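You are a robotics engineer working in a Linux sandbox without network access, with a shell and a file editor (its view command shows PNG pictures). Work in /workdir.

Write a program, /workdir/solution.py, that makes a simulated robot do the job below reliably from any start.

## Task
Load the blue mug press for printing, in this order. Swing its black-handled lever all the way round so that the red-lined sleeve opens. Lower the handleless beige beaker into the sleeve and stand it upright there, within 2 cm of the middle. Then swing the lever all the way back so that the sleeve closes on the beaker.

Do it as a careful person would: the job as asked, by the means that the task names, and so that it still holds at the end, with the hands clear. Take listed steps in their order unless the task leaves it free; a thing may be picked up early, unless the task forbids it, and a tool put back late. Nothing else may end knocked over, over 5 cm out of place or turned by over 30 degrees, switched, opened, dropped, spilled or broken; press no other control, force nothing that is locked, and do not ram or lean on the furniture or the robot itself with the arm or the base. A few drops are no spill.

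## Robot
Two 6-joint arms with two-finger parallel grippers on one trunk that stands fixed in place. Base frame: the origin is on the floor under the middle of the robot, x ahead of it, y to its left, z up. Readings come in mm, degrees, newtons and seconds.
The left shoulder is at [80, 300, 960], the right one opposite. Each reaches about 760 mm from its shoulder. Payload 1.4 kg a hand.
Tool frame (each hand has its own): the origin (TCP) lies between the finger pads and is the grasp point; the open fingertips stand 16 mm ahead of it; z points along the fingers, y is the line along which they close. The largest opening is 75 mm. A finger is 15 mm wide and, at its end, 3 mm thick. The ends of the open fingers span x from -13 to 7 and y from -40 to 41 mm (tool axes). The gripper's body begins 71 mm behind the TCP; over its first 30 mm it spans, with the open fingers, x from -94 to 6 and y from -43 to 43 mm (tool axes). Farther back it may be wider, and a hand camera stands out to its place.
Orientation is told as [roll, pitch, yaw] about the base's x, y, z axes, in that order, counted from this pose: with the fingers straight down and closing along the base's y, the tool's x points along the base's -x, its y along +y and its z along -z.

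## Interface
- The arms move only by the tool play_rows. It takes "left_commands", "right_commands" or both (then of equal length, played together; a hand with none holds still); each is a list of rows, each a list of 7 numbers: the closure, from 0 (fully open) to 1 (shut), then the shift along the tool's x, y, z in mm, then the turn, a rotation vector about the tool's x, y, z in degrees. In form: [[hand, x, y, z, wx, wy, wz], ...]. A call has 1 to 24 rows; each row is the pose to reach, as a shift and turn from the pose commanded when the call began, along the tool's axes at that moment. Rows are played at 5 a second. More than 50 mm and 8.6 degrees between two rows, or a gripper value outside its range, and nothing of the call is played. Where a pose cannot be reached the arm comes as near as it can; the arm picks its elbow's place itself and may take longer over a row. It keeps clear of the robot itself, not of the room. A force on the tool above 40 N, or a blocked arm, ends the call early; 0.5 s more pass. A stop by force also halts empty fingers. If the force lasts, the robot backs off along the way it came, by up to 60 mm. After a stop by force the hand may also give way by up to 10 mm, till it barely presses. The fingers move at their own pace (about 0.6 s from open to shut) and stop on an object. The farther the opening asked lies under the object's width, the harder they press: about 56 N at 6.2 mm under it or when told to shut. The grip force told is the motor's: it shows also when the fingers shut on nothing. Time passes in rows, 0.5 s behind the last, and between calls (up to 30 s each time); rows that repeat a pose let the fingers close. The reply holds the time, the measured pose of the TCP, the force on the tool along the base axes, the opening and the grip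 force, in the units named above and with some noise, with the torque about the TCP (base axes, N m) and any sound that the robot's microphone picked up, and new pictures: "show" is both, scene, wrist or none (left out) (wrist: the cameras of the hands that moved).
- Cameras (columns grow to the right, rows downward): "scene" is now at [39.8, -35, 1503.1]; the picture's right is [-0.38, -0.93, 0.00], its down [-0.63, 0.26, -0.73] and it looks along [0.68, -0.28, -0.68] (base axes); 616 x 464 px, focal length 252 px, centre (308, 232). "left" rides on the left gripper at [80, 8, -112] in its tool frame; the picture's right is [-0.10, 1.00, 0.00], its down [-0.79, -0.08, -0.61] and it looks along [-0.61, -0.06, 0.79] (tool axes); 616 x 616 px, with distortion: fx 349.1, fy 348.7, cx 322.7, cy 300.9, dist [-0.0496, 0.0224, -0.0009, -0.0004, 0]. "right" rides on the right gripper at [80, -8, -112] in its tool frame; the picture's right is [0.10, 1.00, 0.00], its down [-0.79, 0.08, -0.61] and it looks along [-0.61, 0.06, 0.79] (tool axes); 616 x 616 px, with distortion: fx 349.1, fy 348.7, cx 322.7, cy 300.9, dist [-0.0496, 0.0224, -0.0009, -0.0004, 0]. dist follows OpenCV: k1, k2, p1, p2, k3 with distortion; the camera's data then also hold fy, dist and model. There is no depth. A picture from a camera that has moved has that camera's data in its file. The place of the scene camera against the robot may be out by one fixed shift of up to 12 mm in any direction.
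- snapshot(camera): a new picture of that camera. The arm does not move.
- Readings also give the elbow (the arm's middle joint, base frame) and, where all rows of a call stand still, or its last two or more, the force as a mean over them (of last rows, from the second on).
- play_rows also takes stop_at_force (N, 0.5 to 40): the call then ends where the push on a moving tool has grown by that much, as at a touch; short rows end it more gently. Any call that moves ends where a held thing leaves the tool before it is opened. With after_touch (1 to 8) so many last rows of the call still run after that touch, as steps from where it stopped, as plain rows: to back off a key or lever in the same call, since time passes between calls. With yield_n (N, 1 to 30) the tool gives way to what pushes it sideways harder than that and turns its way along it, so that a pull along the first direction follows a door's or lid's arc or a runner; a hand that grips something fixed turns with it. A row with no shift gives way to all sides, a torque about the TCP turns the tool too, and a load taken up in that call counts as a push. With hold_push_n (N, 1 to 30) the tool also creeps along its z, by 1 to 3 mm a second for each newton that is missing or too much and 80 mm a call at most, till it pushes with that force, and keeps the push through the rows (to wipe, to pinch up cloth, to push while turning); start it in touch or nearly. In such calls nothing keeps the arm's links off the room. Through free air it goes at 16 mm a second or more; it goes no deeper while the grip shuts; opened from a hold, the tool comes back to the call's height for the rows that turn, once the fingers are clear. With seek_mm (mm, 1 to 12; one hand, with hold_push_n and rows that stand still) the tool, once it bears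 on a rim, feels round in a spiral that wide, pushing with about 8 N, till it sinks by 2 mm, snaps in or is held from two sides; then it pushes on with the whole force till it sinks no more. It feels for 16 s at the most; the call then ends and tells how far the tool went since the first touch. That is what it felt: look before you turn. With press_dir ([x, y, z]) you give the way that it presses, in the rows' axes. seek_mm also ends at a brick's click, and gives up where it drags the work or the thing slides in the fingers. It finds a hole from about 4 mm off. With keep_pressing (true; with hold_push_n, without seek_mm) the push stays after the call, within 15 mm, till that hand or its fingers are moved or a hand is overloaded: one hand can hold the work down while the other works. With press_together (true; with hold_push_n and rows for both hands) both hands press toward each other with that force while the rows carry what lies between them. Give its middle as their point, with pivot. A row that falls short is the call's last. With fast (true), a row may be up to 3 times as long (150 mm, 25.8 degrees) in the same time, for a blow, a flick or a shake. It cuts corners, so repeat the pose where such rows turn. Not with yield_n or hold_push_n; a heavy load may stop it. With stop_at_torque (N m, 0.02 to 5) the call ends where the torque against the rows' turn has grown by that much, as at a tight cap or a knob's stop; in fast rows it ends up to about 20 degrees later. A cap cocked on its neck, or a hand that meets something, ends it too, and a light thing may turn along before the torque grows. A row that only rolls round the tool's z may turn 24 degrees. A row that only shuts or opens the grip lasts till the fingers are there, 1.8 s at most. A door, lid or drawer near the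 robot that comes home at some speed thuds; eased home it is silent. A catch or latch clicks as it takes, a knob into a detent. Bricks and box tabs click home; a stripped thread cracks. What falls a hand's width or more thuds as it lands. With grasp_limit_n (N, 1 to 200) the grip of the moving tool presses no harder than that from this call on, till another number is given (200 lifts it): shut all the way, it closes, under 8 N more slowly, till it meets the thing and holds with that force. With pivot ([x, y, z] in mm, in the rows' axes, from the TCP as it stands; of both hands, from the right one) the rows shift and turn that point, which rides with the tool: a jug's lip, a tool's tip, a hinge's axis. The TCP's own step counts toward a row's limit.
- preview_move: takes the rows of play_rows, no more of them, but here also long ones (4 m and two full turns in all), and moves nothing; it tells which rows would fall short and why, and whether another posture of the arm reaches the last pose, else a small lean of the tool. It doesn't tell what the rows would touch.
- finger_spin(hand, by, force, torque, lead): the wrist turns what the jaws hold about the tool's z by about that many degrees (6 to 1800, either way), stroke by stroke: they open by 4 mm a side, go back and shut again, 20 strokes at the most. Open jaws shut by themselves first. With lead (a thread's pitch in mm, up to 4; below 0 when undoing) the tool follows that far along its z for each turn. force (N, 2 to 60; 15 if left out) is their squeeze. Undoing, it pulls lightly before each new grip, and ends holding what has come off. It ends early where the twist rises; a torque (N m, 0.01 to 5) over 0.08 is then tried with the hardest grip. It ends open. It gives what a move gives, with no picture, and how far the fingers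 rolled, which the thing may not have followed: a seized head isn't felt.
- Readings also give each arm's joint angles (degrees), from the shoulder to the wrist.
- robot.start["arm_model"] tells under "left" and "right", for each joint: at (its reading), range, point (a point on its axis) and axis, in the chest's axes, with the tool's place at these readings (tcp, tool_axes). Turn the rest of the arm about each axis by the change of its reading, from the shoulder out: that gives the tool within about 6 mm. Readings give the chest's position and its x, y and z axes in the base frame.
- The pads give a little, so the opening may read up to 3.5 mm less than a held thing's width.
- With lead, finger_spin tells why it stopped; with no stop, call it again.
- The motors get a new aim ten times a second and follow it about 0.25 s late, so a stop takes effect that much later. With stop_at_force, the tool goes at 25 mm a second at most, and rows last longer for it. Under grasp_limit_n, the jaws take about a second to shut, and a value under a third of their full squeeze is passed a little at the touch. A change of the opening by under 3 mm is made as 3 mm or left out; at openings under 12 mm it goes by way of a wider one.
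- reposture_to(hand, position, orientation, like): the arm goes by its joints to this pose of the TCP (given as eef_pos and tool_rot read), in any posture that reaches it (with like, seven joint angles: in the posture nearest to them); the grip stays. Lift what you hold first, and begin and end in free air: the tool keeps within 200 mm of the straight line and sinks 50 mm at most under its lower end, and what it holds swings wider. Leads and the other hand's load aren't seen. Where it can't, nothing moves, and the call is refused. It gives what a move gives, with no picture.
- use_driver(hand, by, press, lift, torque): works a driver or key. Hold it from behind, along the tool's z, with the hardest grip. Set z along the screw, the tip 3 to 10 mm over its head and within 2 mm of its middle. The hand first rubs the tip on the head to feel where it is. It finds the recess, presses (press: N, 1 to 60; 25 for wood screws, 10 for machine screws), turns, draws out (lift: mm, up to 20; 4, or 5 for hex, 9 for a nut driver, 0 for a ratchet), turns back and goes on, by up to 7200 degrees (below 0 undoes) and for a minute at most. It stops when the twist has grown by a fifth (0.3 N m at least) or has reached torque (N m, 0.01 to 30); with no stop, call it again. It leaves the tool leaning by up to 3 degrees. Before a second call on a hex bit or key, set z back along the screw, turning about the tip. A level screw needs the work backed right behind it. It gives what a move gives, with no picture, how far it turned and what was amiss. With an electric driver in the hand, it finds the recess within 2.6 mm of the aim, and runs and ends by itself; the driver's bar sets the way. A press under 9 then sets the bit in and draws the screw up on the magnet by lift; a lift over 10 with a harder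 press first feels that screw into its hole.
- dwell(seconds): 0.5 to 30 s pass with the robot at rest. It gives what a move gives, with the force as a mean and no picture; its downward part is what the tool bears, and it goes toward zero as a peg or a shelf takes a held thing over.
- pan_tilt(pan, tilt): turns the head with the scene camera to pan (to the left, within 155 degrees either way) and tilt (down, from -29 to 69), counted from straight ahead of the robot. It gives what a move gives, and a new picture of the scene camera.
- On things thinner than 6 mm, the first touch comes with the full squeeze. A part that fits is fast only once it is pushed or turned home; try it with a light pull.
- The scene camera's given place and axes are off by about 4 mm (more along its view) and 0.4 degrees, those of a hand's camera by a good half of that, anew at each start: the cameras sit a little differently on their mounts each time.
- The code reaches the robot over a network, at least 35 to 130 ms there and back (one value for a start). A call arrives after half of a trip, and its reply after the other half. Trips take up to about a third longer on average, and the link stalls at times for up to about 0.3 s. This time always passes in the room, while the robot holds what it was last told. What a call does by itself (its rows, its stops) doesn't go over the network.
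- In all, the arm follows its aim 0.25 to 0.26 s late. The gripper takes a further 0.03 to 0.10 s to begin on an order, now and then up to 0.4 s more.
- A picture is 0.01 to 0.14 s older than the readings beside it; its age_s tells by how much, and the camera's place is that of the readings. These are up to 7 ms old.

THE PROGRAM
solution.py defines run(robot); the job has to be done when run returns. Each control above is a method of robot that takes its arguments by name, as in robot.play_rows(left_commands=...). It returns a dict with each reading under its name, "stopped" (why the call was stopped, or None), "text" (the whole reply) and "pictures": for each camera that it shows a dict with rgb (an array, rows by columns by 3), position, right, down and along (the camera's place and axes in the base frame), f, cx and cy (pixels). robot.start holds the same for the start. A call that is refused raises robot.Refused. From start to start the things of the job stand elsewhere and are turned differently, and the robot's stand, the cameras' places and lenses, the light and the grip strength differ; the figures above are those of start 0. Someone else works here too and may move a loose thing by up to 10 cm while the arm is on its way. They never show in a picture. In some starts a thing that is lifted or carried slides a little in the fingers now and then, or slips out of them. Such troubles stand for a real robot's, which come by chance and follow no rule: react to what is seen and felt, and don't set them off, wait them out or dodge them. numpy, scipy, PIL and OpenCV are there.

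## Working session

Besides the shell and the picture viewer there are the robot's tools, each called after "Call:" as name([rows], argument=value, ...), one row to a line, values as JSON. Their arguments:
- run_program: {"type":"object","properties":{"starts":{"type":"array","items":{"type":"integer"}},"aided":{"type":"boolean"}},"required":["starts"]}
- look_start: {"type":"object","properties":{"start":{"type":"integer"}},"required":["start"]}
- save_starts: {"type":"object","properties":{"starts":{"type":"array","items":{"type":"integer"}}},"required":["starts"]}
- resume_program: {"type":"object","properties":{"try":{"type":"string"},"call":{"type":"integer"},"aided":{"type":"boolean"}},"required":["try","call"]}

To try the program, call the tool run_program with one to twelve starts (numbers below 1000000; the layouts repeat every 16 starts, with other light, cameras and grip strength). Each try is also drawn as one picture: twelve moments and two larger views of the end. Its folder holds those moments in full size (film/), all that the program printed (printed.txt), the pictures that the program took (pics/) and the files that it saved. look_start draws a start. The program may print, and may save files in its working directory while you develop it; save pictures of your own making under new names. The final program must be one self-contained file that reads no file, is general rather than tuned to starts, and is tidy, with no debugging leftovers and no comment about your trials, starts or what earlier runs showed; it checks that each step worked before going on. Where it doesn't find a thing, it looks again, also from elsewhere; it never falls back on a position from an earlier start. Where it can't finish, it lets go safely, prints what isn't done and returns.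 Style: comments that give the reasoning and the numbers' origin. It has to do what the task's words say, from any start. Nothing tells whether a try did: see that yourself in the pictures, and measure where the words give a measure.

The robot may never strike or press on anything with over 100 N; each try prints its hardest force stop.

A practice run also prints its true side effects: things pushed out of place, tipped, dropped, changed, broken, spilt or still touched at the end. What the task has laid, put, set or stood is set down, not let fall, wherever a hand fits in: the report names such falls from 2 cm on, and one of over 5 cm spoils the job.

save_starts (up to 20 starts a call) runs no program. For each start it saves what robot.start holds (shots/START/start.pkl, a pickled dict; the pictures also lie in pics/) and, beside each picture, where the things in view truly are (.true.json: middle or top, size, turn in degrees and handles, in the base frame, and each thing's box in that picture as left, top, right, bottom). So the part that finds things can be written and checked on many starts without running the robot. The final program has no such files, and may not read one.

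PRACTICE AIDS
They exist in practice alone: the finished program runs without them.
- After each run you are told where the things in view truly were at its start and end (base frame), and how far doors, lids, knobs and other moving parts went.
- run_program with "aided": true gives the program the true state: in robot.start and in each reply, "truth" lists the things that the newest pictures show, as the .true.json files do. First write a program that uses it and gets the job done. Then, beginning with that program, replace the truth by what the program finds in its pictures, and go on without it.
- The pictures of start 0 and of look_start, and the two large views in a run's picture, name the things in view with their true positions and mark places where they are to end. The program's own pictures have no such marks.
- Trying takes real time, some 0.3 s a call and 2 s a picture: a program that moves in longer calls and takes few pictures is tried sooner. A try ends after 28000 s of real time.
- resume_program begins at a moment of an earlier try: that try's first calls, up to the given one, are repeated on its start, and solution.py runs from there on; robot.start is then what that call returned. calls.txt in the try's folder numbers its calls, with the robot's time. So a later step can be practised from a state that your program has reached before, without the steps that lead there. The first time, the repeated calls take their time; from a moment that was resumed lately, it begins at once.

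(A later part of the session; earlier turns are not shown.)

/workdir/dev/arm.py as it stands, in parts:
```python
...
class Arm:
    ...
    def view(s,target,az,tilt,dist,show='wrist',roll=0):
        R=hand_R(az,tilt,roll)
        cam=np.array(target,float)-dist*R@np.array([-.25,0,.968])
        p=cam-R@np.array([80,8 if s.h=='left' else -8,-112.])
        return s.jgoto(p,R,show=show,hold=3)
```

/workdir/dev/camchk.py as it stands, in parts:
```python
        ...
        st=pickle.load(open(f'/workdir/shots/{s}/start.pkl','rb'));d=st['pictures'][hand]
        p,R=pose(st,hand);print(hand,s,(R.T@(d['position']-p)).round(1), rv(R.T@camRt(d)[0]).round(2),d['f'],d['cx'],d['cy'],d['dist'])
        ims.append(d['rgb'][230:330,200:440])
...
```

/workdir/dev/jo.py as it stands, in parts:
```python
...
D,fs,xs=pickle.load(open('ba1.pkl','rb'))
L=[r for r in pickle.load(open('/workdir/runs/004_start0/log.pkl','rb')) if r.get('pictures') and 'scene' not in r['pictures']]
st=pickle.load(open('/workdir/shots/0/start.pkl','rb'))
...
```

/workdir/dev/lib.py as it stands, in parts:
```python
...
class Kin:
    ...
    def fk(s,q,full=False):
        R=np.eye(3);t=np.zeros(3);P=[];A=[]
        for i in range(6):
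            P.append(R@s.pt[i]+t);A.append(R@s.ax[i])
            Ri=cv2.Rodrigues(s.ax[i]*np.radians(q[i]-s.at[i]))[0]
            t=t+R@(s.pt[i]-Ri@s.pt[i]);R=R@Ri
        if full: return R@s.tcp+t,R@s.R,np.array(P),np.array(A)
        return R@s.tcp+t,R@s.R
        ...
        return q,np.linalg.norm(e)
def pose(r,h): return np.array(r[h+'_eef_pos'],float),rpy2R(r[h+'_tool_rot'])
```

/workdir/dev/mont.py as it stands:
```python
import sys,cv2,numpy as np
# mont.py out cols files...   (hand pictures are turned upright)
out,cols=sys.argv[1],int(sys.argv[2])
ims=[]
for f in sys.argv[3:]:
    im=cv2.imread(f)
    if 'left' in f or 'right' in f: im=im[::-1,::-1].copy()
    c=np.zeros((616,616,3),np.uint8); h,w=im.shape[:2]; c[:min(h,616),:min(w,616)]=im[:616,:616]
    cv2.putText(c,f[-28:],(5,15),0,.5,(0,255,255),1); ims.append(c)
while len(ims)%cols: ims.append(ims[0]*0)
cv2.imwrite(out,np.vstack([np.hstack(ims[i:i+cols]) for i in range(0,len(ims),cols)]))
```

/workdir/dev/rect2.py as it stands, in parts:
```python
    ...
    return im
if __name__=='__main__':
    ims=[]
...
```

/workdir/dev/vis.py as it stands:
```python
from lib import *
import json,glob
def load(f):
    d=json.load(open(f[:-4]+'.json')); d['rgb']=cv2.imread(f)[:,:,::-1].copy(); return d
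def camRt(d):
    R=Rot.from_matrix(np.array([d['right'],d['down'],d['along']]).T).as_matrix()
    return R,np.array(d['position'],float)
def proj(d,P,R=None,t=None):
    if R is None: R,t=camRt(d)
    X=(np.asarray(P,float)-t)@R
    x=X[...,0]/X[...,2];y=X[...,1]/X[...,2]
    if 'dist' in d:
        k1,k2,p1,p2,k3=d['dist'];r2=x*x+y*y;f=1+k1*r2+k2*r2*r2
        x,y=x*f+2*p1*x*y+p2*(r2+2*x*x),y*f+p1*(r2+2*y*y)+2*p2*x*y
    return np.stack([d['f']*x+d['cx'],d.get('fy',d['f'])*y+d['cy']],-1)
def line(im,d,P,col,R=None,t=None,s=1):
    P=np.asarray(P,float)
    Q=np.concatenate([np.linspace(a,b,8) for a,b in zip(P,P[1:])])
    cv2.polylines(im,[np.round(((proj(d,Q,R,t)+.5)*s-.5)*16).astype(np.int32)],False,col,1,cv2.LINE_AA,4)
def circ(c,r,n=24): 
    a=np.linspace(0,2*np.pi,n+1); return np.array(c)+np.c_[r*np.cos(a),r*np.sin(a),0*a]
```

Call:
run_program(starts=[0], aided=true)

```text
start 0: the program ran to its end; ended at 41 s after 19 calls; force stops 0; side effects: none; picture: runs/005_start0/film.png
truly, at the start (base frame, mm): mug press clamp middle [528.0, 8.0, 974.0], turned to 58.0 degrees (shut 0.0, open 58.0); bisque beaker middle [528.0, -220.0, 933.0], turned -39.0 degrees; mug press cradle top [598.0, 0.0, 904.0], turned -90.0 degrees; hardboard place mat middle [513.0, 280.0, 886.0], turned -87.0 degrees; hardboard place mat middle [513.0, 280.0, 882.0], turned -90.0 degrees; heat press heat dial middle [599.0, 465.0, 922.0], turned to 0.0 degrees (shut 0.0, open 180.0); transfer card middle [678.0, 280.0, 883.0], turned -93.0 degrees; transfer card middle [678.0, 280.0, 881.0], turned -90.0 degrees; mug with transfer middle [668.0, -247.0, 927.0], turned -90.0 degrees; screen bench fourth unit top drawer middle [617.0, 407.0, 741.0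], slid to 0.0 (shut 0.0, open 380.0); mug press jaw middle [573.0, 4.0, 949.0], turned to -0.0 degrees (shut 0.0, open 14.0); screen bench fourth unit second drawer middle [617.0, 407.0, 595.0], slid to 0.0 (shut 0.0, open 380.0); mug press middle [633.0, 0.0, 960.0], turned -90.0 degrees; heat press middle [698.0, 625.0, 947.0], turned -90.0 degrees; screen bench fifth unit door middle [449.0, -162.0, 466.0], turned to 0.0 degrees (shut 0.0, open 95.0)
truly, at the end (base frame, mm): mug press clamp middle [528.0, 8.0, 974.0], turned to 58.0 degrees (shut 0.0, open 58.0); mug press cradle top [598.0, 0.0, 904.0], turned -90.0 degrees; mug press jaw middle [573.0, 4.0, 949.0], turned to -0.0 degrees (shut 0.0, open 14.0); hardboard place mat middle [513.0, 280.0, 886.0], turned -87.0 degrees; hardboard place mat middle [513.0, 280.0, 882.0], turned -90.0 degrees; mug press power switch middle [706.0, -60.0, 1055.0], turned to -24.0 degrees (shut -24.0, open 24.0); mug press middle [633.0, 0.0, 960.0], turned -90.0 degrees; transfer card middle [678.0, 280.0, 883.0], turned -93.0 degrees; transfer card middle [678.0, 280.0, 881.0], turned -90.0 degrees; mug with transfer middle [668.0, -247.0, 927.0], turned -90.0 degrees
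truly, parts that move: mug press clamp turns from 0 (shut) to 58 (open) degrees: 58 at the start, 58 to 58 on the way, 58 at the end; heat press heat dial turns from 0 (shut) to 180 (open) degrees: 0 at the start, 0 to 0 on the way, 0 at the end; screen bench fourth unit top drawer slides from 0 (shut) to 380 (open) mm: 0 at the start, 0 to 0 on the way, 0 at the end; mug press jaw turns from 0 (shut) to 14 (open) degrees: -0 at the start, -0 to -0 on the way, -0 at the end; screen bench fourth unit second drawer slides from 0 (shut) to 380 (open) mm: 0 at the start, 0 to 0 on the way, 0 at the end; screen bench fifth unit door turns from 0 (shut) to 95 (open) degrees: 0 at the start, 0 to 0 on the way, 0 at the end; mug press power switch turns from -24 (shut) to 24 (open) degrees: -24 at the start, -24 to -24 on the way, -24 at the end
.03, -0.01, 0.01] w 74.9 0.2 stop None []
right t 6.4 cmd [ 340. -300. 1100.] err [ 1.1 -0.5 -2.9] [0.1 0.1 0. ] F [-0.4, -1.0, -2.9] [0.0, -0.06, 0.03] w 74.9 0.1 stop None []
right t 9.5 cmd [ 470.  -20. 1130.] err [-3.  -2.7 -1.7] [-0.3  0.7  0. ] F [-2.5, -2.7, -2.2] [-0.04, 0.04, 0.04] w 74.9 0.0 stop None []
right t 11.5 cmd [ 470.  -20. 1130.] err [-2.7 -2.3 -1.1] [-0.1  0.5  0.1] F [-0.5, -1.9, -0.5] [-0.03, 0.04, 0.01] w 53.1 0.0 stop None []
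right t 13.5 cmd [ 470.  -20. 1130.] err [-1.8 -1.4  0.2] [0.2 0.1 0.2] F [0.3, -0.8, 0.4] [0.0, 0.08, 0.04] w 30.1 0.0 stop None []
right t 15.5 cmd [ 470.  -20. 1130.] err [-1.3 -1.9  0.3] [0.2 0.1 0.1] F [-1.9, -2.0, -1.2] [-0.05, 0.0, 0.0] w 10.9 0.0 stop None []
right t 17.4 cmd [ 470.  -20. 1130.] err [-1.4 -1.8  0.4] [0.2 0.1 0.1] F [-2.2, -1.6, -2.5] [0.03, 0.03, -0.01] w 0.0 43.1 stop None []
left t 21.0 cmd [ 401.1   94.1 1212.6] err [-1.2  2.5  1.1] [0.1 0.1 0.3] F [-0.6, -0.2, -1.2] [0.08, -0.02, 0.06] w 74.9 0.0 stop None []
left t 22.2 cmd [ 414.2   43.3 1221.9] err [-0.7  7.6  2.1] [-1.5 -0.7 -2.4] F [-4.7, 2.2, -7.1] [-0.03, -0.05, -0.07] w 74.9 0.0 stop None ['left hand out of reach, approached as far as the arm canrow 3 (row 3: the arm would meet the other arm; short by 6.0 mm and 2.0 degrees)']
unreachable [ 327.21500687  176.57558984 1191.27460815] 21.221544046586942
left t 24.7 cmd [ 339.9  177.8 1195. ] err [ 0.5 -0.6 -3.6] [1.1 0.8 0.4] F [3.1, 2.1, 2.3] [0.02, 0.01, 0.06] w 74.9 0.2 stop None []
right t 26.9 cmd [ 470.  -20. 1130.] err [-1.4 -1.7  0.8] [0.2 0.1 0. ] F [-1.2, -0.6, -1.8] [0.0, 0.0, -0.01] w 74.9 0.0 stop None []
unreachable [ 327.21500687  176.57558984 1191.27460815] 21.2215440465877
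left t 28.3 cmd [ 339.9  177.8 1195. ] err [ 0.5 -0.6 -3.6] [1.1 0.8 0.3] F [2.6, 1.8, 2.8] [0.06, 0.02, 0.01] w 74.9 0.2 stop None []
left t 32.4 cmd [ 420.  220. 1130.] err [-0.6  0.3 -2. ] [0.6 0.9 0.1] F [1.8, -0.2, 1.7] [0.0, 0.04, -0.01] w 74.9 0.1 stop None []
left t 34.4 cmd [ 420.  220. 1130.] err [-0.7  0.1 -2.1] [0.6 0.9 0.1] F [2.0, 0.1, 3.0] [0.02, 0.06, -0.04] w 53.1 0.1 stop None []
left t 36.4 cmd [ 420.  220. 1130.] err [-0.6  0.6 -2.2] [0.7 1.  0.2] F [1.5, -0.3, 1.6] [-0.04, 0.04, -0.03] w 30.1 0.0 stop None []
left t 38.5 cmd [ 420.  220. 1130.] err [-0.7  0.2 -2.3] [0.7 1.  0.1] F [1.9, 0.1, 2.6] [-0.01, 0.0, -0.06] w 10.9 0.1 stop None []
left t 40.5 cmd [ 420.  220. 1130.] err [-0.7  0.6 -2.4] [0.7 1.  0.2] F [1.2, 0.8, 1.3] [0.03, 0.0, -0.01] w 0.0 43.0 stop None []
```

View /workdir/m2.png

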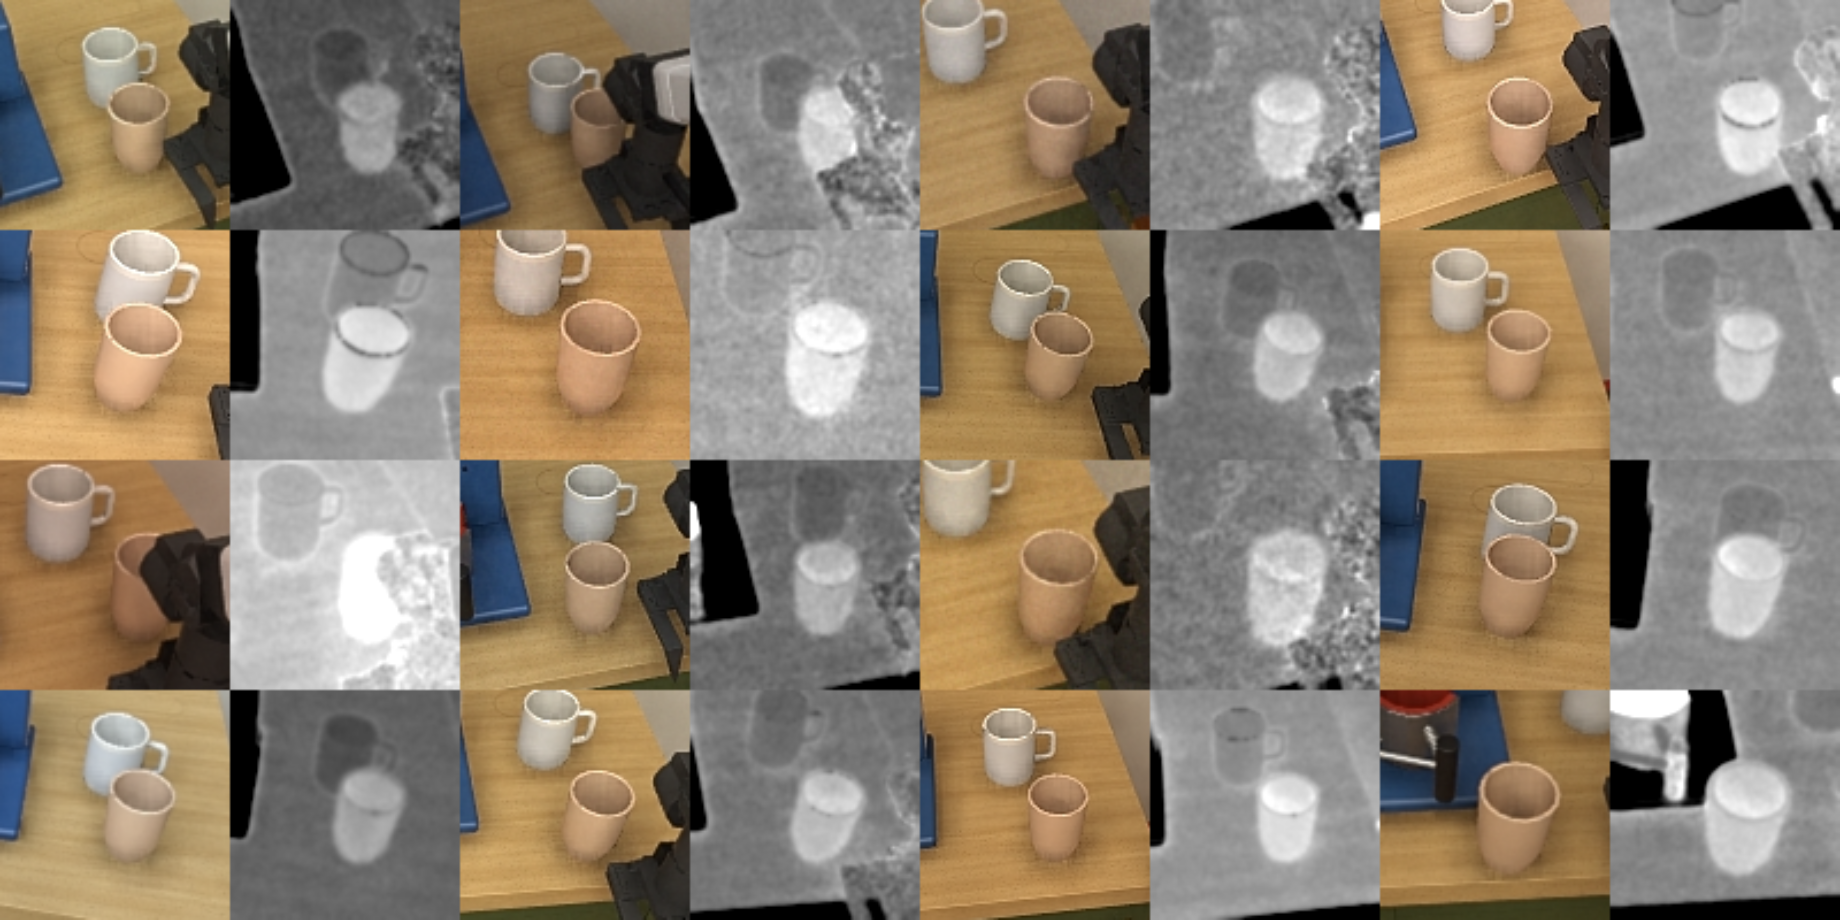

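```bash
cd /workdir; ls runs/005_start0/pics/*.png; R=$(ls runs/005_start0/pics/*right.png | tail -5); L=$(ls runs/005_start0/pics/*left.png | sed -n '2p;4p;5p'); python3 dev/mont.py m1.png 3 $(echo $R | cut -d' ' -f1,3,5) $L
```

```text
runs/005_start0/pics/000_left.png
runs/005_start0/pics/000_right.png
runs/005_start0/pics/000_scene.png
runs/005_start0/pics/006_right.png
runs/005_start0/pics/007_right.png
runs/005_start0/pics/009_right.png
runs/005_start0/pics/010_right.png
runs/005_start0/pics/011_right.png
runs/005_start0/pics/013_left.png
runs/005_start0/pics/014_left.png
runs/005_start0/pics/015_left.png
runs/005_start0/pics/018_left.png
runs/005_start0/pics/019_left.png
runs/005_start0/pics/021_left.png
runs/005_start0/pics/022_left.png
runs/005_start0/pics/023_left.png
runs/005_start0/pics/025_left.png
```

View /workdir/m1.png

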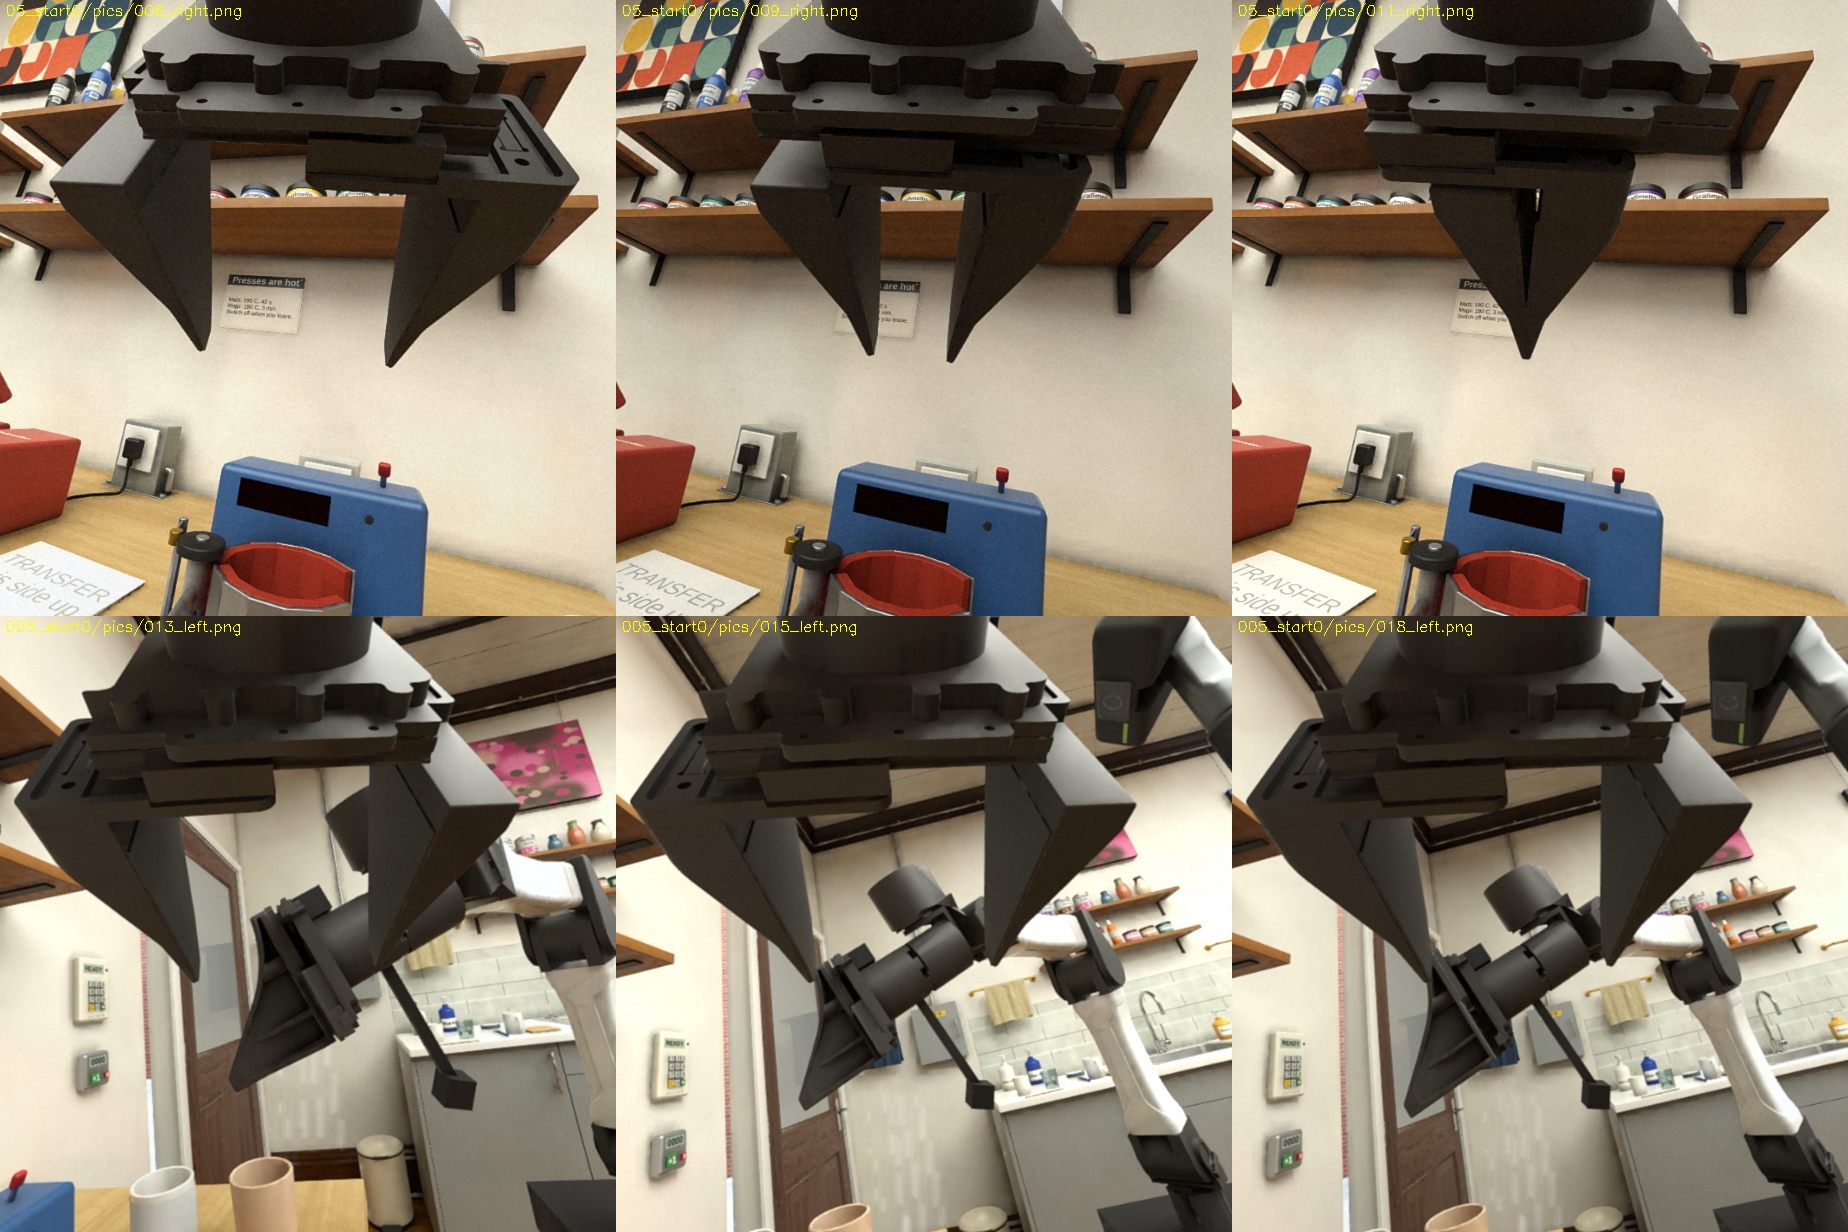

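```bash
cd /workdir/dev; cat > fing.py <<'E'
from fit0 import *
np.set_printoptions(suppress=True,linewidth=200)
st=pickle.load(open('/workdir/shots/0/start.pkl','rb'))
L=[r for r in pickle.load(open('/workdir/runs/005_start0/log.pkl','rb')) if r.get('pictures')]
Z={'left':np.array([0.23,-0.14,1.44,0.78,-0.37,-4.24,11.23,-2.12,2.85,7.61,-1.39,12.12]),'right':np.array([0.67,0.76,-1.48,-1.88,0.89,-3.93,-3.56,-0.53,-4.39,-15.35,1.21,-5.49])}
def true(r,h):
    K=Kin(st,h);z=Z[h];p,R=K.fk(np.array(r[h+'_joint angles'])[K.idx]+z[:6]);return p+R@z[6:9]+z[9:12],R
ims=[]
for r in (L[5],L[7]):
    d=r['pictures']['left'];Rc,tc=camRt(d);p,R=pose(r,'left');pt,Rt=true(r,'left')
    Rc,tc=Rt@R.T@Rc,pt+Rt@R.T@(tc-p)
    pr,Rr=true(r,'right');s=4
    X,Zz=np.meshgrid(np.arange(-110*s,110*s)/s,np.arange(40*s,-170*s,-1)/s,indexing='ij')
    uv=proj(d,pr+X[...,None]*Rr[:,0]+Zz[...,None]*Rr[:,2],Rc,tc).astype(np.float32)
    im=cv2.remap(d['rgb'],uv[...,0],uv[...,1],cv2.INTER_CUBIC)[:,:,::-1].copy()
    im=(255*(im/255.)**.6).astype(np.uint8)
    for a in range(-110,110,10):
        for b in range(40,-170,-10): cv2.circle(im,((40-b)*s,(a+110)*s),1 if a and b else 2,(0,255,0),-1)
    ims.append(im)
cv2.imwrite('/workdir/m1.png',np.hstack(ims))
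# fingertip from own camera
for h,rs in(('right',L[:5]),('left',L[-5:])):
    obs=[]
    for r in rs[:4]:
        d=r['pictures'][h];p,R=pose(r,h);Rc,tc=camRt(d);Rc,tc=R.T@Rc,R.T@(tc-p);w=r[h+'_grip_width']
        for sg in(-1,1):
            uv=proj(d,[6,sg*(w/2+1),16],Rc,tc);u,v=uv.round().astype(int)
            V=d['rgb'].max(2).astype(np.float32);pt=cv2.resize(V[v-25:v+25,u-10:u+10],None,fx=5,fy=5)
            m=pt<(pt.min()+np.percentile(pt,80))/2;y=np.nonzero(m.sum(1)>8)[0][0];x=np.nonzero(m[y+6])[0].mean()
            q=np.array([u-10+(x+.5)/5-.5,v-25+(y+.5)/5-.5]);obs.append((d,Rc,tc,w,sg,q));print(h,w,sg,uv.round(1),q.round(1))
    r=least_squares(lambda z:np.concatenate([proj(d,[z[0],z[3]+sg*(w/2+z[1]),z[2]],Rc,tc)-q for d,Rc,tc,w,sg,q in obs]),[6,1,16,0]);print(r.x,r.fun.round(1))
E
python3 fing.py
```

```text
right 74.9 -1 [231.6 248.6] [225. 248.]
right 74.9 1 [413.8 263.9] [414.1 264.4]
right 53.1 -1 [257.6 249.6] [252.6 250.6]
right 53.1 1 [388.3 260.6] [388.3 262.4]
right 30.1 -1 [285.8 252. ] [281.  252.8]
right 30.1 1 [361.9 258.4] [361.1 259.8]
right 10.9 -1 [308.8 254. ] [304.1 254.8]
right 10.9 1 [339.4 256.5] [338.2 257.8]
[ 7.19846032  1.52901059 13.02959513 -1.28274039] [ 0.5  1.2  0.1  0.7 -0.6 -0.4 -0.2 -0.7 -0.2 -0.1  0.1 -0.4  0.3 -0.1  0.  -0.3]
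left 74.9 -1 [231.5 257.9] [237.  265.4]
left 74.9 1 [413.3 242.1] [420.5 249. ]
left 53.1 -1 [256.4 255.8] [262.2 263.2]
left 53.1 1 [386.9 244.4] [393.8 251.6]
left 30.1 -1 [283.4 253.4] [288.7 260.8]
left 30.1 1 [359.5 246.8] [366.4 253.6]
left 10.9 -1 [305.9 251.2] [311. 259.]
left 10.9 1 [336.5 248.5] [343.4 256. ]
[ 3.13096582  1.36480491 14.44550974  2.34013365] [-0.  -0.3 -0.3  0.5 -0.4 -0.2  0.1  0.2  0.1 -0.1  0.1  0.5  0.3 -0.4  0.1 -0.2]
```

View /workdir/m1.png

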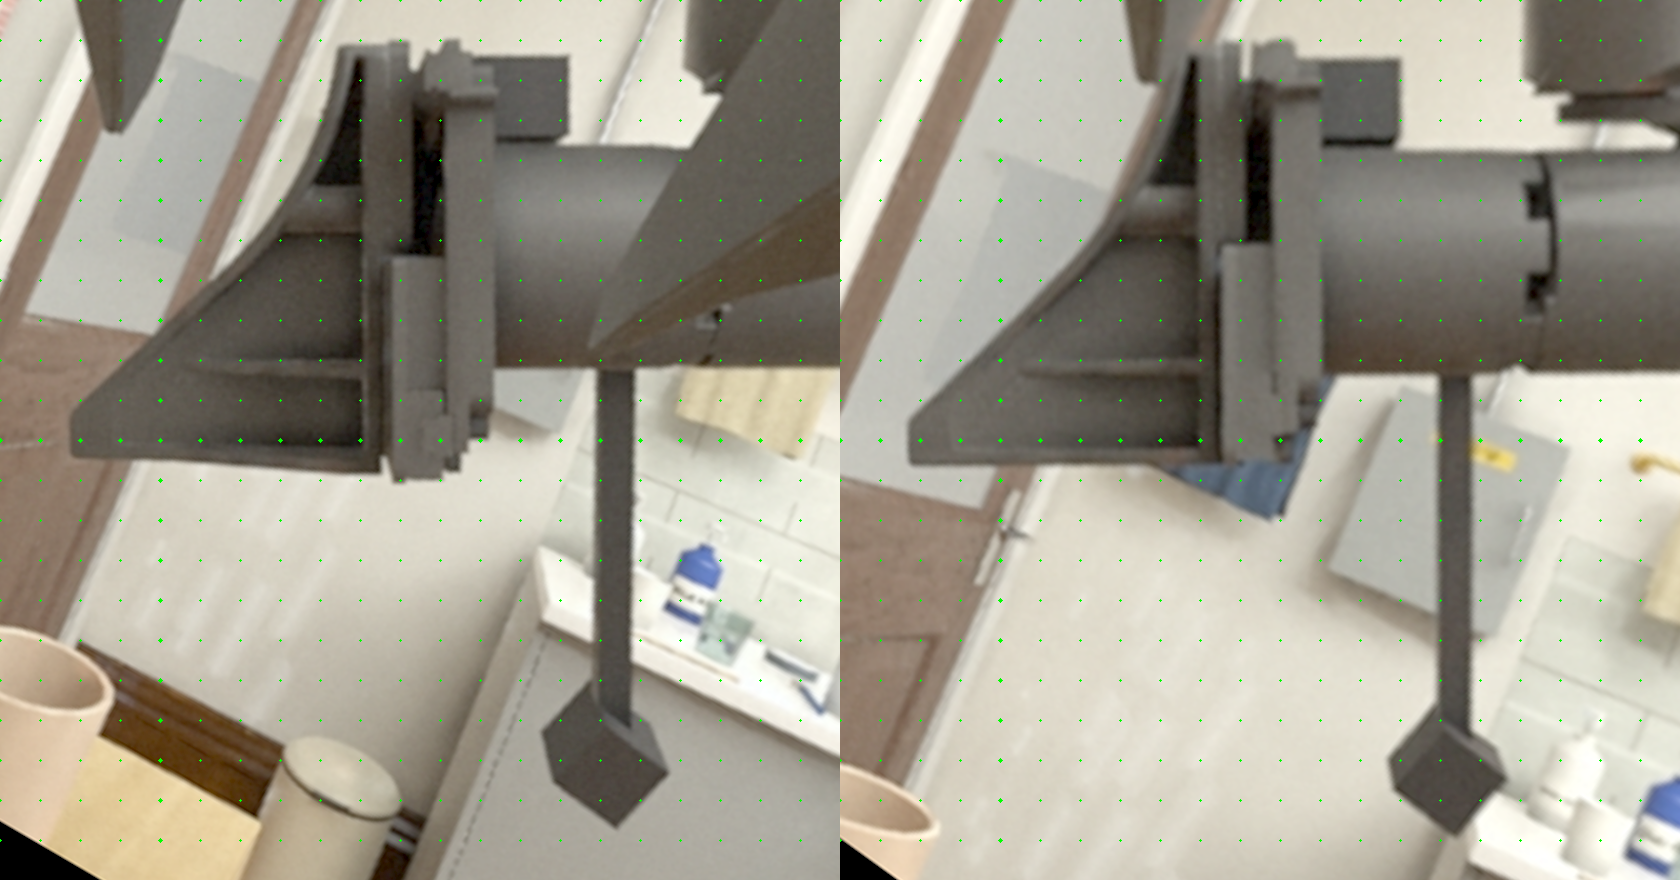

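```bash
cd /workdir/dev; cat > p1_base.py <<'E'
import cv2
import numpy as np
from scipy.ndimage import map_coordinates
from scipy.spatial.transform import Rotation

# ---------------------------------------------------------------------------
# Poses: 4 x 4 matrices, in mm and degrees
# ---------------------------------------------------------------------------

inv = np.linalg.inv
norm = np.linalg.norm
FINGERS_DOWN = np.diag([-1.0, 1.0, -1.0])  # tool axes at roll = pitch = yaw = 0


def turn(rotvec):
    return cv2.Rodrigues(np.radians(np.asarray(rotvec, float)))[0]


def turn_vector(rotation):
    return Rotation.from_matrix(rotation).as_rotvec(degrees=True)


def pose(rotation=np.eye(3), place=(0, 0, 0)):
    result = np.eye(4)
    result[:3, :3], result[:3, 3] = rotation, place
    return result


def apply(frame, points):
    return np.asarray(points, float) @ frame[:3, :3].T + frame[:3, 3]


def nudged(frame, change):
    """The frame turned about its own origin by change[:3], then shifted by change[3:]."""
    return pose(turn(change[:3]) @ frame[:3, :3], frame[:3, 3] + change[3:])


def shifted(frame, shift):
    return pose(frame[:3, :3], frame[:3, 3] + shift)


def change_between(first, second):
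    """The change that nudges the first frame into the second."""
    return np.r_[turn_vector(second[:3, :3] @ first[:3, :3].T), second[:3, 3] - first[:3, 3]]


def heading(azimuth):
    return np.array([np.cos(np.radians(azimuth)), np.sin(np.radians(azimuth)), 0.0])


def hand_axes(azimuth, tilt):
    """Fingers raised by tilt from straight down toward the azimuth, closing level."""
    return turn([0, 0, azimuth]) @ turn([0, -tilt, 0]) @ FINGERS_DOWN


def lean(frame):
    """Angle between the frame's z and the vertical."""
    return np.degrees(np.arccos(np.clip(frame[2, 2], -1, 1)))


def spread(*sigmas):
    return np.diag(np.square(np.array(sigmas, float)))

E
cat > p2_shapes.py <<'E'

# ---------------------------------------------------------------------------
# Shapes.  Each part is convex and given as a cloud of surface points, so that
# its outline in a picture is the hull of their projections.  The dimensions
# were measured by fitting these shapes to close pictures from many sides.
#
# The press frame, in which the whole job is planned, has its origin on the
# bench under the middle of the sleeve, x toward the press's back and z up.
# ---------------------------------------------------------------------------

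CRADLE_Z = 24.0              # the sleeve's floor is the top of the base plate
SLEEVE_TOP = 112.0
PIVOT = np.array([-8.0, 64.0, 0.0])        # upright axis of lever and jaw
HANDLE_SHUT = np.array([-98.5, -22.5, 0.0])
HANDLE_RADIUS = 12.0
LEVER_TRAVEL = 58.0          # clockwise, seen from above, from shut to open

BEAKER_HEIGHT = 106.0
BEAKER_RADIUS = 39.0         # at the rim: too wide for the 75 mm gripper
BEAKER_WALL = 4.0


def rounded_box(low, high, radius):
    steps = np.radians(np.linspace(0, 90, 7))
    octant = np.array([[np.cos(a) * np.cos(b), np.sin(a) * np.cos(b), np.sin(b)]
                       for a in steps for b in steps])
    middle, half = np.add(high, low) / 2, np.subtract(high, low) / 2 - radius
    return np.vstack([middle + (2 * np.array(corner) - 1) * (half + radius * octant)
                      for corner in np.ndindex(2, 2, 2)])


def turned_part(axis, profile):
    """Solid of revolution about an upright axis, from (height, radius) pairs."""
    ring = np.array([heading(a) for a in range(0, 360, 6)])
    return np.vstack([np.add(axis, (0, 0, z)) + r * ring for z, r in profile])


# A part is (points, colour); parts whose colour is None only hide others.
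PRESS = [
    (rounded_box((-85, -110, 3.3), (155, 110, CRADLE_Z), 7), "blue"),
    (rounded_box((80.5, -100, CRADLE_Z), (155.5, 100, 160), 7), "blue"),
    (np.array([[80.3, y, z] for y in (-15, 75.2) for z in (125, 150.5)]), "dark"),  # display
    (turned_part((0, 0, 0), [(CRADLE_Z, 54), (SLEEVE_TOP, 54)]), None),
    (turned_part(PIVOT, [(CRADLE_Z, 8), (118, 17), (125, 17)]), None),  # post and cam
]
HANDLE = [(turned_part(HANDLE_SHUT, [(49, 10), (51, 11.8), (129, 11.8), (131, 10)]), "dark")]
BEAKER = [(turned_part((0, 0, 0), [(0, 27), (27, 35.5), (BEAKER_HEIGHT, 38.7)]), "beige")]


def lever_pose(opened):
    """Pose of the lever in the press frame, opened by so many degrees."""
    rotation = turn([0, 0, -opened])
    return pose(rotation, PIVOT - rotation @ PIVOT)


def placed(frame, parts, colours=True):
    return [(apply(frame, points), colour if colours else None) for points, colour in parts]


def hand_parts(opening):
    """Fingers, body and camera of a gripper in tool axes, as things that hide the view."""
    blade = np.array([[6, 0, 16], [6, 3, 16], [-5, 0, 16], [-5, 3, 16], [-60, 0, -38],
                      [6, 0, -60], [6, 31, -60], [-70, 0, -60], [-70, 31, -60]], float)
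    fingers = [(blade + [0, opening / 2, 0]) * [1, side, 1] for side in (-1, 1)]
    body = rounded_box((-94, -45, -100), (8, 45, -58), 1)
    return [(points, None) for points in fingers + [body]]

E
cat > p3_fit.py <<'E'

# ---------------------------------------------------------------------------
# Fitting outlines to pictures
# ---------------------------------------------------------------------------

class Picture:
    """One camera picture with its lens, and colour maps in which each kind of part is high."""

    def __init__(self, data):
        self.data = data
        self.stated_pose = pose(
            Rotation.from_matrix(np.c_[data["right"], data["down"], data["along"]]).as_matrix(),
            data["position"])
        self.rgb = cv2.GaussianBlur(data["rgb"].astype(np.float32), (0, 0), 0.7)
        self.size = np.array(self.rgb.shape[1::-1])
        self.cover = []  # clouds, in camera axes, of what stands in the way
        red, green, blue = np.moveaxis(cv2.GaussianBlur(self.rgb, (0, 0), 0.7) + 4, 2, 0)
        # Logs of colour ratios hardly change with shade, and a colour cast only
        # offsets them.  The weight 0.42 makes wood, wall and white china alike,
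        # and leaves the beaker about 0.08 above them all.
        self.warmth = np.log(green / blue)
        self.pink = np.log(red / green) - 0.42 * self.warmth
        brightest = self.rgb.max(axis=2)
        self.maps = {  # scaled so that a good edge is a step of about 1
            "blue": np.clip((self.rgb[..., 2] - self.rgb[..., 0]) / (brightest + 20), -0.2, 0.4) / 0.5,
            "dark": -np.log(brightest + 20) / 0.7,
        }

    def project(self, points):
        data = self.data
        x, y = np.moveaxis(points[..., :2] / np.maximum(points[..., 2:], 10), -1, 0)
        if "dist" in data:
            k1, k2, p1, p2 = data["dist"][:4]
            r2 = np.minimum(x * x + y * y, 3.0)  # the lens model only holds inside the picture
            gain = 1 + k1 * r2 + k2 * r2 * r2
            x, y = (x * gain + 2 * p1 * x * y + p2 * (r2 + 2 * x * x),
                    y * gain + p1 * (r2 + 2 * y * y) + 2 * p2 * x * y)
        return np.stack([data["f"] * x + data["cx"], data.get("fy", data["f"]) * y + data["cy"]], -1)

    def ray(self, pixel):
        """Direction of a pixel in camera axes, without the lens's slight distortion."""
        return np.r_[(np.subtract(pixel, (self.data["cx"], self.data["cy"]))) / self.data["f"], 1]


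def look_up(image, pixels):
    return map_coordinates(image, [pixels[..., 1], pixels[..., 0]], order=1, mode="nearest")


def hull_of(points):
    """Corners of a cloud's outline (camera axes), counter-clockwise in x, y."""
    flat = points[:, :2] / np.maximum(points[:, 2:], 10)
    order = cv2.convexHull((1000 * flat).astype(np.float32), returnPoints=False).ravel()
    return points[order], flat[order]


def outward(tangents):
    return np.stack([tangents[:, 1], -tangents[:, 0]], 1) / (norm(tangents, axis=1)[:, None] + 1e-12)


class Outline:
    """Evenly spaced points on the visible outline of some parts, seen from a camera pose."""

    def __init__(self, picture, camera, parts, count=170):
        clouds = placed(inv(camera), parts) + [(points, None) for points in picture.cover]
        clouds = [(points, colour) for points, colour in clouds if points[:, 2].mean() > 20]
        hulls = [hull_of(points) for points, _ in clouds]
        sides = [np.roll(flat, -1, 0) - flat for _, flat in hulls]
        focal = picture.data["f"]
        total = sum(norm(side, axis=1).sum() for side, cloud in zip(sides, clouds) if cloud[1])
        spacing = np.clip(total / count, 2 / focal, 10 / focal)
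        found = [(np.zeros((0, 3)), np.zeros((0, 3)), np.zeros(0, "U8"))]
        for index, (_, colour) in enumerate(clouds):
            if colour is None:
                continue
            corners = hulls[index][0]
            way = np.r_[0, np.cumsum(norm(sides[index], axis=1))]
            at = np.arange(spacing / 2, min(way[-1], 12), spacing)
            side = np.searchsorted(way, at) - 1
            along = np.roll(corners, -1, 0)[side] - corners[side]
            points = corners[side] + along * ((at - way[side]) / np.diff(way)[side])[:, None]
            flat = points[:, :2] / np.maximum(points[:, 2:], 10)
            free = points[:, 2] > 20
            for other, (cloud, other_colour) in enumerate(clouds):
                # Hidden by what stands in front, and invisible against its own
                # colour.  A blue part can't hide the dark parts that it carries.
                if other == index or other_colour == "blue" != colour:
                    continue
                outside = ((flat[:, None] - hulls[other][1]) * outward(sides[other])).sum(2).max(1)
                in_front = norm(cloud.mean(0)) < norm(points, axis=1)
                free &= (outside * focal > 3) | ~(in_front | (other_colour == colour))
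            found.append((points[free], along[free], np.full(free.sum(), colour)))
        points, along, colours = (np.concatenate(column) for column in zip(*found))
        pixels = picture.project(points)
        inside = np.all((pixels > 3) & (pixels < picture.size - 4), axis=1)
        points, along = points[inside], along[inside]
        self.picture, self.colours, self.pixels = picture, colours[inside], pixels[inside]
        self.normals = outward(picture.project(points + along / norm(along, axis=1)[:, None]) - self.pixels)
        self.points = apply(camera, points)

    def pixels_from(self, camera):
        return self.picture.project(apply(inv(camera), self.points))

    def profiles(self, image, offsets, which=slice(None)):
        """The image across the outline, outward, averaged over 5 pixels along it."""
        normals = self.normals[which][:, None]
        across = self.pixels[which][:, None] + normals * offsets[:, None]
        along = normals[..., ::-1] * [1, -1]
        return sum(look_up(image, across + k * along) for k in (-1.7, 0, 1.7)) / 3

    def edges(self, reach):
        """How far outward the true edge lies from each point (NaN where there is none)."""
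        offsets = np.arange(-reach - 2, reach + 2.01, 0.5)
        step = np.zeros((len(self.pixels), len(offsets) - 6))
        for colour in set(self.colours):
            which = self.colours == colour
            profile = self.profiles(self.picture.maps[colour], offsets, which)
            step[which] = profile[:, :-6] - profile[:, 6:]  # the drop over 3 pixels
        offsets = offsets[3:-3]
        # The maps say which edge is the right one, but they are not linear in
        # the light; the steepest change of plain colour there says where it is.
        best = (np.minimum(step, 1) * (1 - 0.3 * np.abs(offsets) / reach) + 0.05 * step).argmax(1)
        rows = np.arange(len(best))
        fine = np.arange(-reach - 1, reach + 1.01, 0.5)
        colour = np.stack([self.profiles(self.picture.rgb[..., c], fine) for c in range(3)], -1)
        slope = colour[:, 2:] - colour[:, :-2]
        slope = norm(slope - 0.6 * slope.mean(2, keepdims=True), axis=2)  # shading counts less
        peak = np.where(np.abs(offsets - offsets[best][:, None]) <= 1.5, slope, 0).argmax(1)
        peak = np.clip(peak, 1, len(offsets) - 2)
        before, top, after = (slope[rows, peak + k] for k in (-1, 0, 1))
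        between = 0.25 * (after - before) / np.maximum(2 * top - before - after, 1e-3)
        good = (step[rows, best] > 0.25) & (top >= before) & (top >= after)
        return np.where(good, offsets[peak] + between, np.nan)


def slopes_of(function, x):
    """The function's value at x and its derivatives, on a last axis."""
    value = function(x)
    return value, np.stack([(function(x + 0.01 * unit) - value) / 0.01 for unit in np.eye(len(x))], -1)


class Fit:
    """Numbers x that bring the outline of some parts onto the edges of a picture.

    camera_at(x) is the camera's pose in the parts' frame; mean and covariance
    are what is known of x beforehand.  Afterwards `seen` counts the outline
    points that should be visible, `agree` those that lie on an edge, and
    `information` is the picture's share of the inverse covariance of x.
    """

    def __init__(self, picture, parts, camera_at, mean, covariance):
        self.picture, self.parts, self.camera_at = picture, parts, camera_at
        self.mean, self.covariance = np.asarray(mean, float), covariance
        tries = [self.refine(x) for x in self.candidates()]
        self.agree, self.seen, self.x, self.information = max(tries, key=lambda t: t[0] - 0.3 * t[1])
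        self.share = self.agree / max(self.seen, 1)

    def candidates(self):
        """Starting points: the best of many draws from the prior, on blurred maps."""
        outline = Outline(self.picture, self.camera_at(self.mean), self.parts, 90)
        if len(outline.pixels) < 8:
            return [self.mean]
        _, slopes = slopes_of(lambda x: outline.pixels_from(self.camera_at(x)), self.mean)
        root = np.linalg.cholesky(self.covariance)
        doubt = np.sqrt(np.mean(np.square(slopes @ root).sum(2)))  # in pixels
        if doubt < 2:
            return [self.mean]
        width = np.clip(doubt / 6, 1.5, 4)
        maps = {c: cv2.GaussianBlur(self.picture.maps[c], (0, 0), width) for c in set(outline.colours)}

        def score(draws):
            pixels = outline.pixels + np.einsum("pij,dj->dpi", slopes @ root, draws)
            total = -0.1 * np.square(draws).sum(1)
            for colour, image in maps.items():
                which = outline.colours == colour
                across = width * outline.normals[which]
                drop = look_up(image, pixels[:, which] - across) - look_up(image, pixels[:, which] + across)
                total += np.clip(drop, -0.2, 0.7).sum(1)
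            return total

        random = np.random.default_rng(0)
        draws = 1.3 * random.standard_normal((3000, len(self.mean)))
        for scatter in (0.4, 0.2):
            best = draws[np.argsort(-score(draws))[:20]]
            draws = np.repeat(best, 50, 0) + scatter * random.standard_normal((1000, len(self.mean)))
        return [self.mean + root @ draw for draw in draws[np.argsort(-score(draws))[:3]]] + [self.mean]

    def refine(self, x):
        prior = inv(self.covariance)
        for reach in (10, 7, 4, 3, 2, 2):
            reach = min(reach, 5) if "dist" not in self.picture.data else reach
            outline = Outline(self.picture, self.camera_at(x), self.parts)
            offsets = outline.edges(reach) if len(outline.pixels) else np.zeros(0)
            found = ~np.isnan(offsets)

            def miss(x):
                moved = outline.pixels_from(self.camera_at(x)) - outline.pixels
                return ((moved * outline.normals).sum(1) - offsets)[found]

            for _ in range(3):
                error, slopes = slopes_of(miss, x)
                # Wrong edges lose their weight; neighbours err alike, so each
                # counts as good to 1.5 pixels although they scatter by 0.3.
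                weight = 1 / (1 + np.square(error / (0.35 * reach))) / 1.5 ** 2
                information = slopes.T @ (weight[:, None] * slopes)
                x = x - np.linalg.solve(information + prior,
                                        slopes.T @ (weight * error) + prior @ (x - self.mean))
        return int((np.abs(miss(x)) < 1.2).sum()), len(offsets), x, information

E
cat > t1.py <<'E'
import pickle,glob,time,json
exec(open('p1_base.py').read()+open('p2_shapes.py').read()+open('p3_fit.py').read())
np.set_printoptions(suppress=True,linewidth=200)
def show(fit,s=1):
    im=cv2.resize(fit.picture.data['rgb'],None,fx=s,fy=s)
    o=Outline(fit.picture,fit.camera_at(fit.x),fit.parts);e=o.edges(2)
    for p,k in zip(o.pixels,e): cv2.circle(im,tuple(np.round(((p+.5)*s-.5)*16).astype(int)),20,(0,255,0) if abs(k)<1.2 else (255,0,255),-1,cv2.LINE_AA,4)
    return im[::-1,::-1,::-1] if 'dist' in fit.picture.data else im[:,:,::-1]
if __name__=='__main__':
    L=[r for r in pickle.load(open('/workdir/runs/004_start0/log.pkl','rb')) if r.get('pictures') and 'scene' not in r['pictures']]
    D,fs,xs=pickle.load(open('ba1.pkl','rb'))
    W=pose(place=(598,0,880));ims=[]
    for r,x0 in zip(L,xs):
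        h=r['cmd'][0];pic=Picture(r['pictures'][h])
        tool=pose(Rotation.from_euler('xyz',r[h+'_tool_rot'],degrees=True).as_matrix()@FINGERS_DOWN,r[h+'_eef_pos'])
        mount=inv(tool)@pic.stated_pose
        pic.cover=[p for p,_ in placed(inv(mount),hand_parts(75))]
        t=time.time()
        f=Fit(pic,PRESS+HANDLE,lambda x:inv(W)@nudged(tool,x)@mount,np.zeros(6),spread(3,3,3,10,10,10))
        print(h,f.x.round(1),x0.round(1),f.agree,f.seen,np.sqrt(np.diag(inv(f.information))).round(1),round(time.time()-t,2));ims.append(show(f))
    ims=[ims[i] for i in(0,2,4,8,10,12)]
    cv2.imwrite('/workdir/m1.png',np.vstack([np.hstack(ims[:3]),np.hstack(ims[3:])]))
E
python3 t1.py
```

```text
left [ 3.   0.6 -3.5 -4.8  4.9 -5.2] [ 3.   0.4 -3.5 -5.2  4.8 -5.3] 107 118 [0.2 0.2 0.2 0.6 1.  1. ] 0.22
left [ 3.5  0.6 -3.4 -4.1  4.  -7.9] [ 3.6  0.5 -3.4 -4.3  3.7 -8.1] 110 129 [0.2 0.2 0.1 0.3 0.6 0.7] 0.25
left [  4.1  -0.6  -2.4  -2.    3.6 -12.9] [  3.6  -1.1   2.2  -6.8  -5.7 -16.1] 97 128 [0.1 0.2 0.2 0.4 0.8 0.6] 0.23
left [  5.3   1.1  -2.2  -0.5   3.6 -12.1] [  5.3   1.   -2.1  -0.5   3.1 -12.5] 126 130 [0.1 0.2 0.1 0.4 0.5 0.4] 0.24
left [ 3.5  2.1 -3.7 -5.4  0.9 -7.1] [ 3.6  2.1 -3.6 -5.3  0.4 -7. ] 150 158 [0.1 0.1 0.1 0.4 0.3 0.5] 0.25
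left [ 1.5 -0.4 -3.3 -2.1  3.1 -5.5] [ 1.5 -0.4 -3.4 -2.2  3.2 -5.5] 114 118 [0.2 0.2 0.2 0.8 0.6 1. ] 0.22
right [-1.3 -3.7  3.2 -6.2  6.9  6.8] [-1.3 -3.7  3.2 -6.1  6.8  6.9] 122 129 [0.2 0.2 0.1 0.5 0.6 0.7] 0.24
right [-1.6 -3.8  3.1 -6.5  8.1  7.3] [-1.6 -3.7  3.1 -6.4  8.   7.3] 143 148 [0.1 0.1 0.1 0.3 0.3 0.4] 0.26
right [ -2.2  -4.4   0.6 -10.5   5.   12. ] [ -2.2  -4.5   0.5 -10.4   4.9  11.8] 116 128 [0.1 0.1 0.1 0.4 0.4 0.4] 0.24
right [-1.  -5.5  2.5 -3.8  6.9  7.2] [-1.2 -5.6  2.5 -4.2  6.4  7.3] 99 105 [0.3 0.1 0.2 0.3 0.8 0.5] 0.23
right [-1.7 -3.1  3.8 -3.   1.6  5.8] [-1.8 -3.2  3.7 -3.2  2.6  5.2] 68 80 [0.5 0.3 0.2 0.8 1.7 1.8] 0.18
right [-2.7 -3.1  2.9 -4.5 -0.5 10. ] [-2.6 -3.4  2.8 -4.6  0.7  8.4] 83 97 [0.3 0.2 0.2 0.7 1.1 1.5] 0.18
right [ -3.4  -3.2   0.9 -12.5  -2.2  12.7] [-3.7 -3.1 -0.9 -7.5 12.8 15.1] 63 96 [0.3 0.2 0.2 0.9 1.3 1.3] 0.19
```

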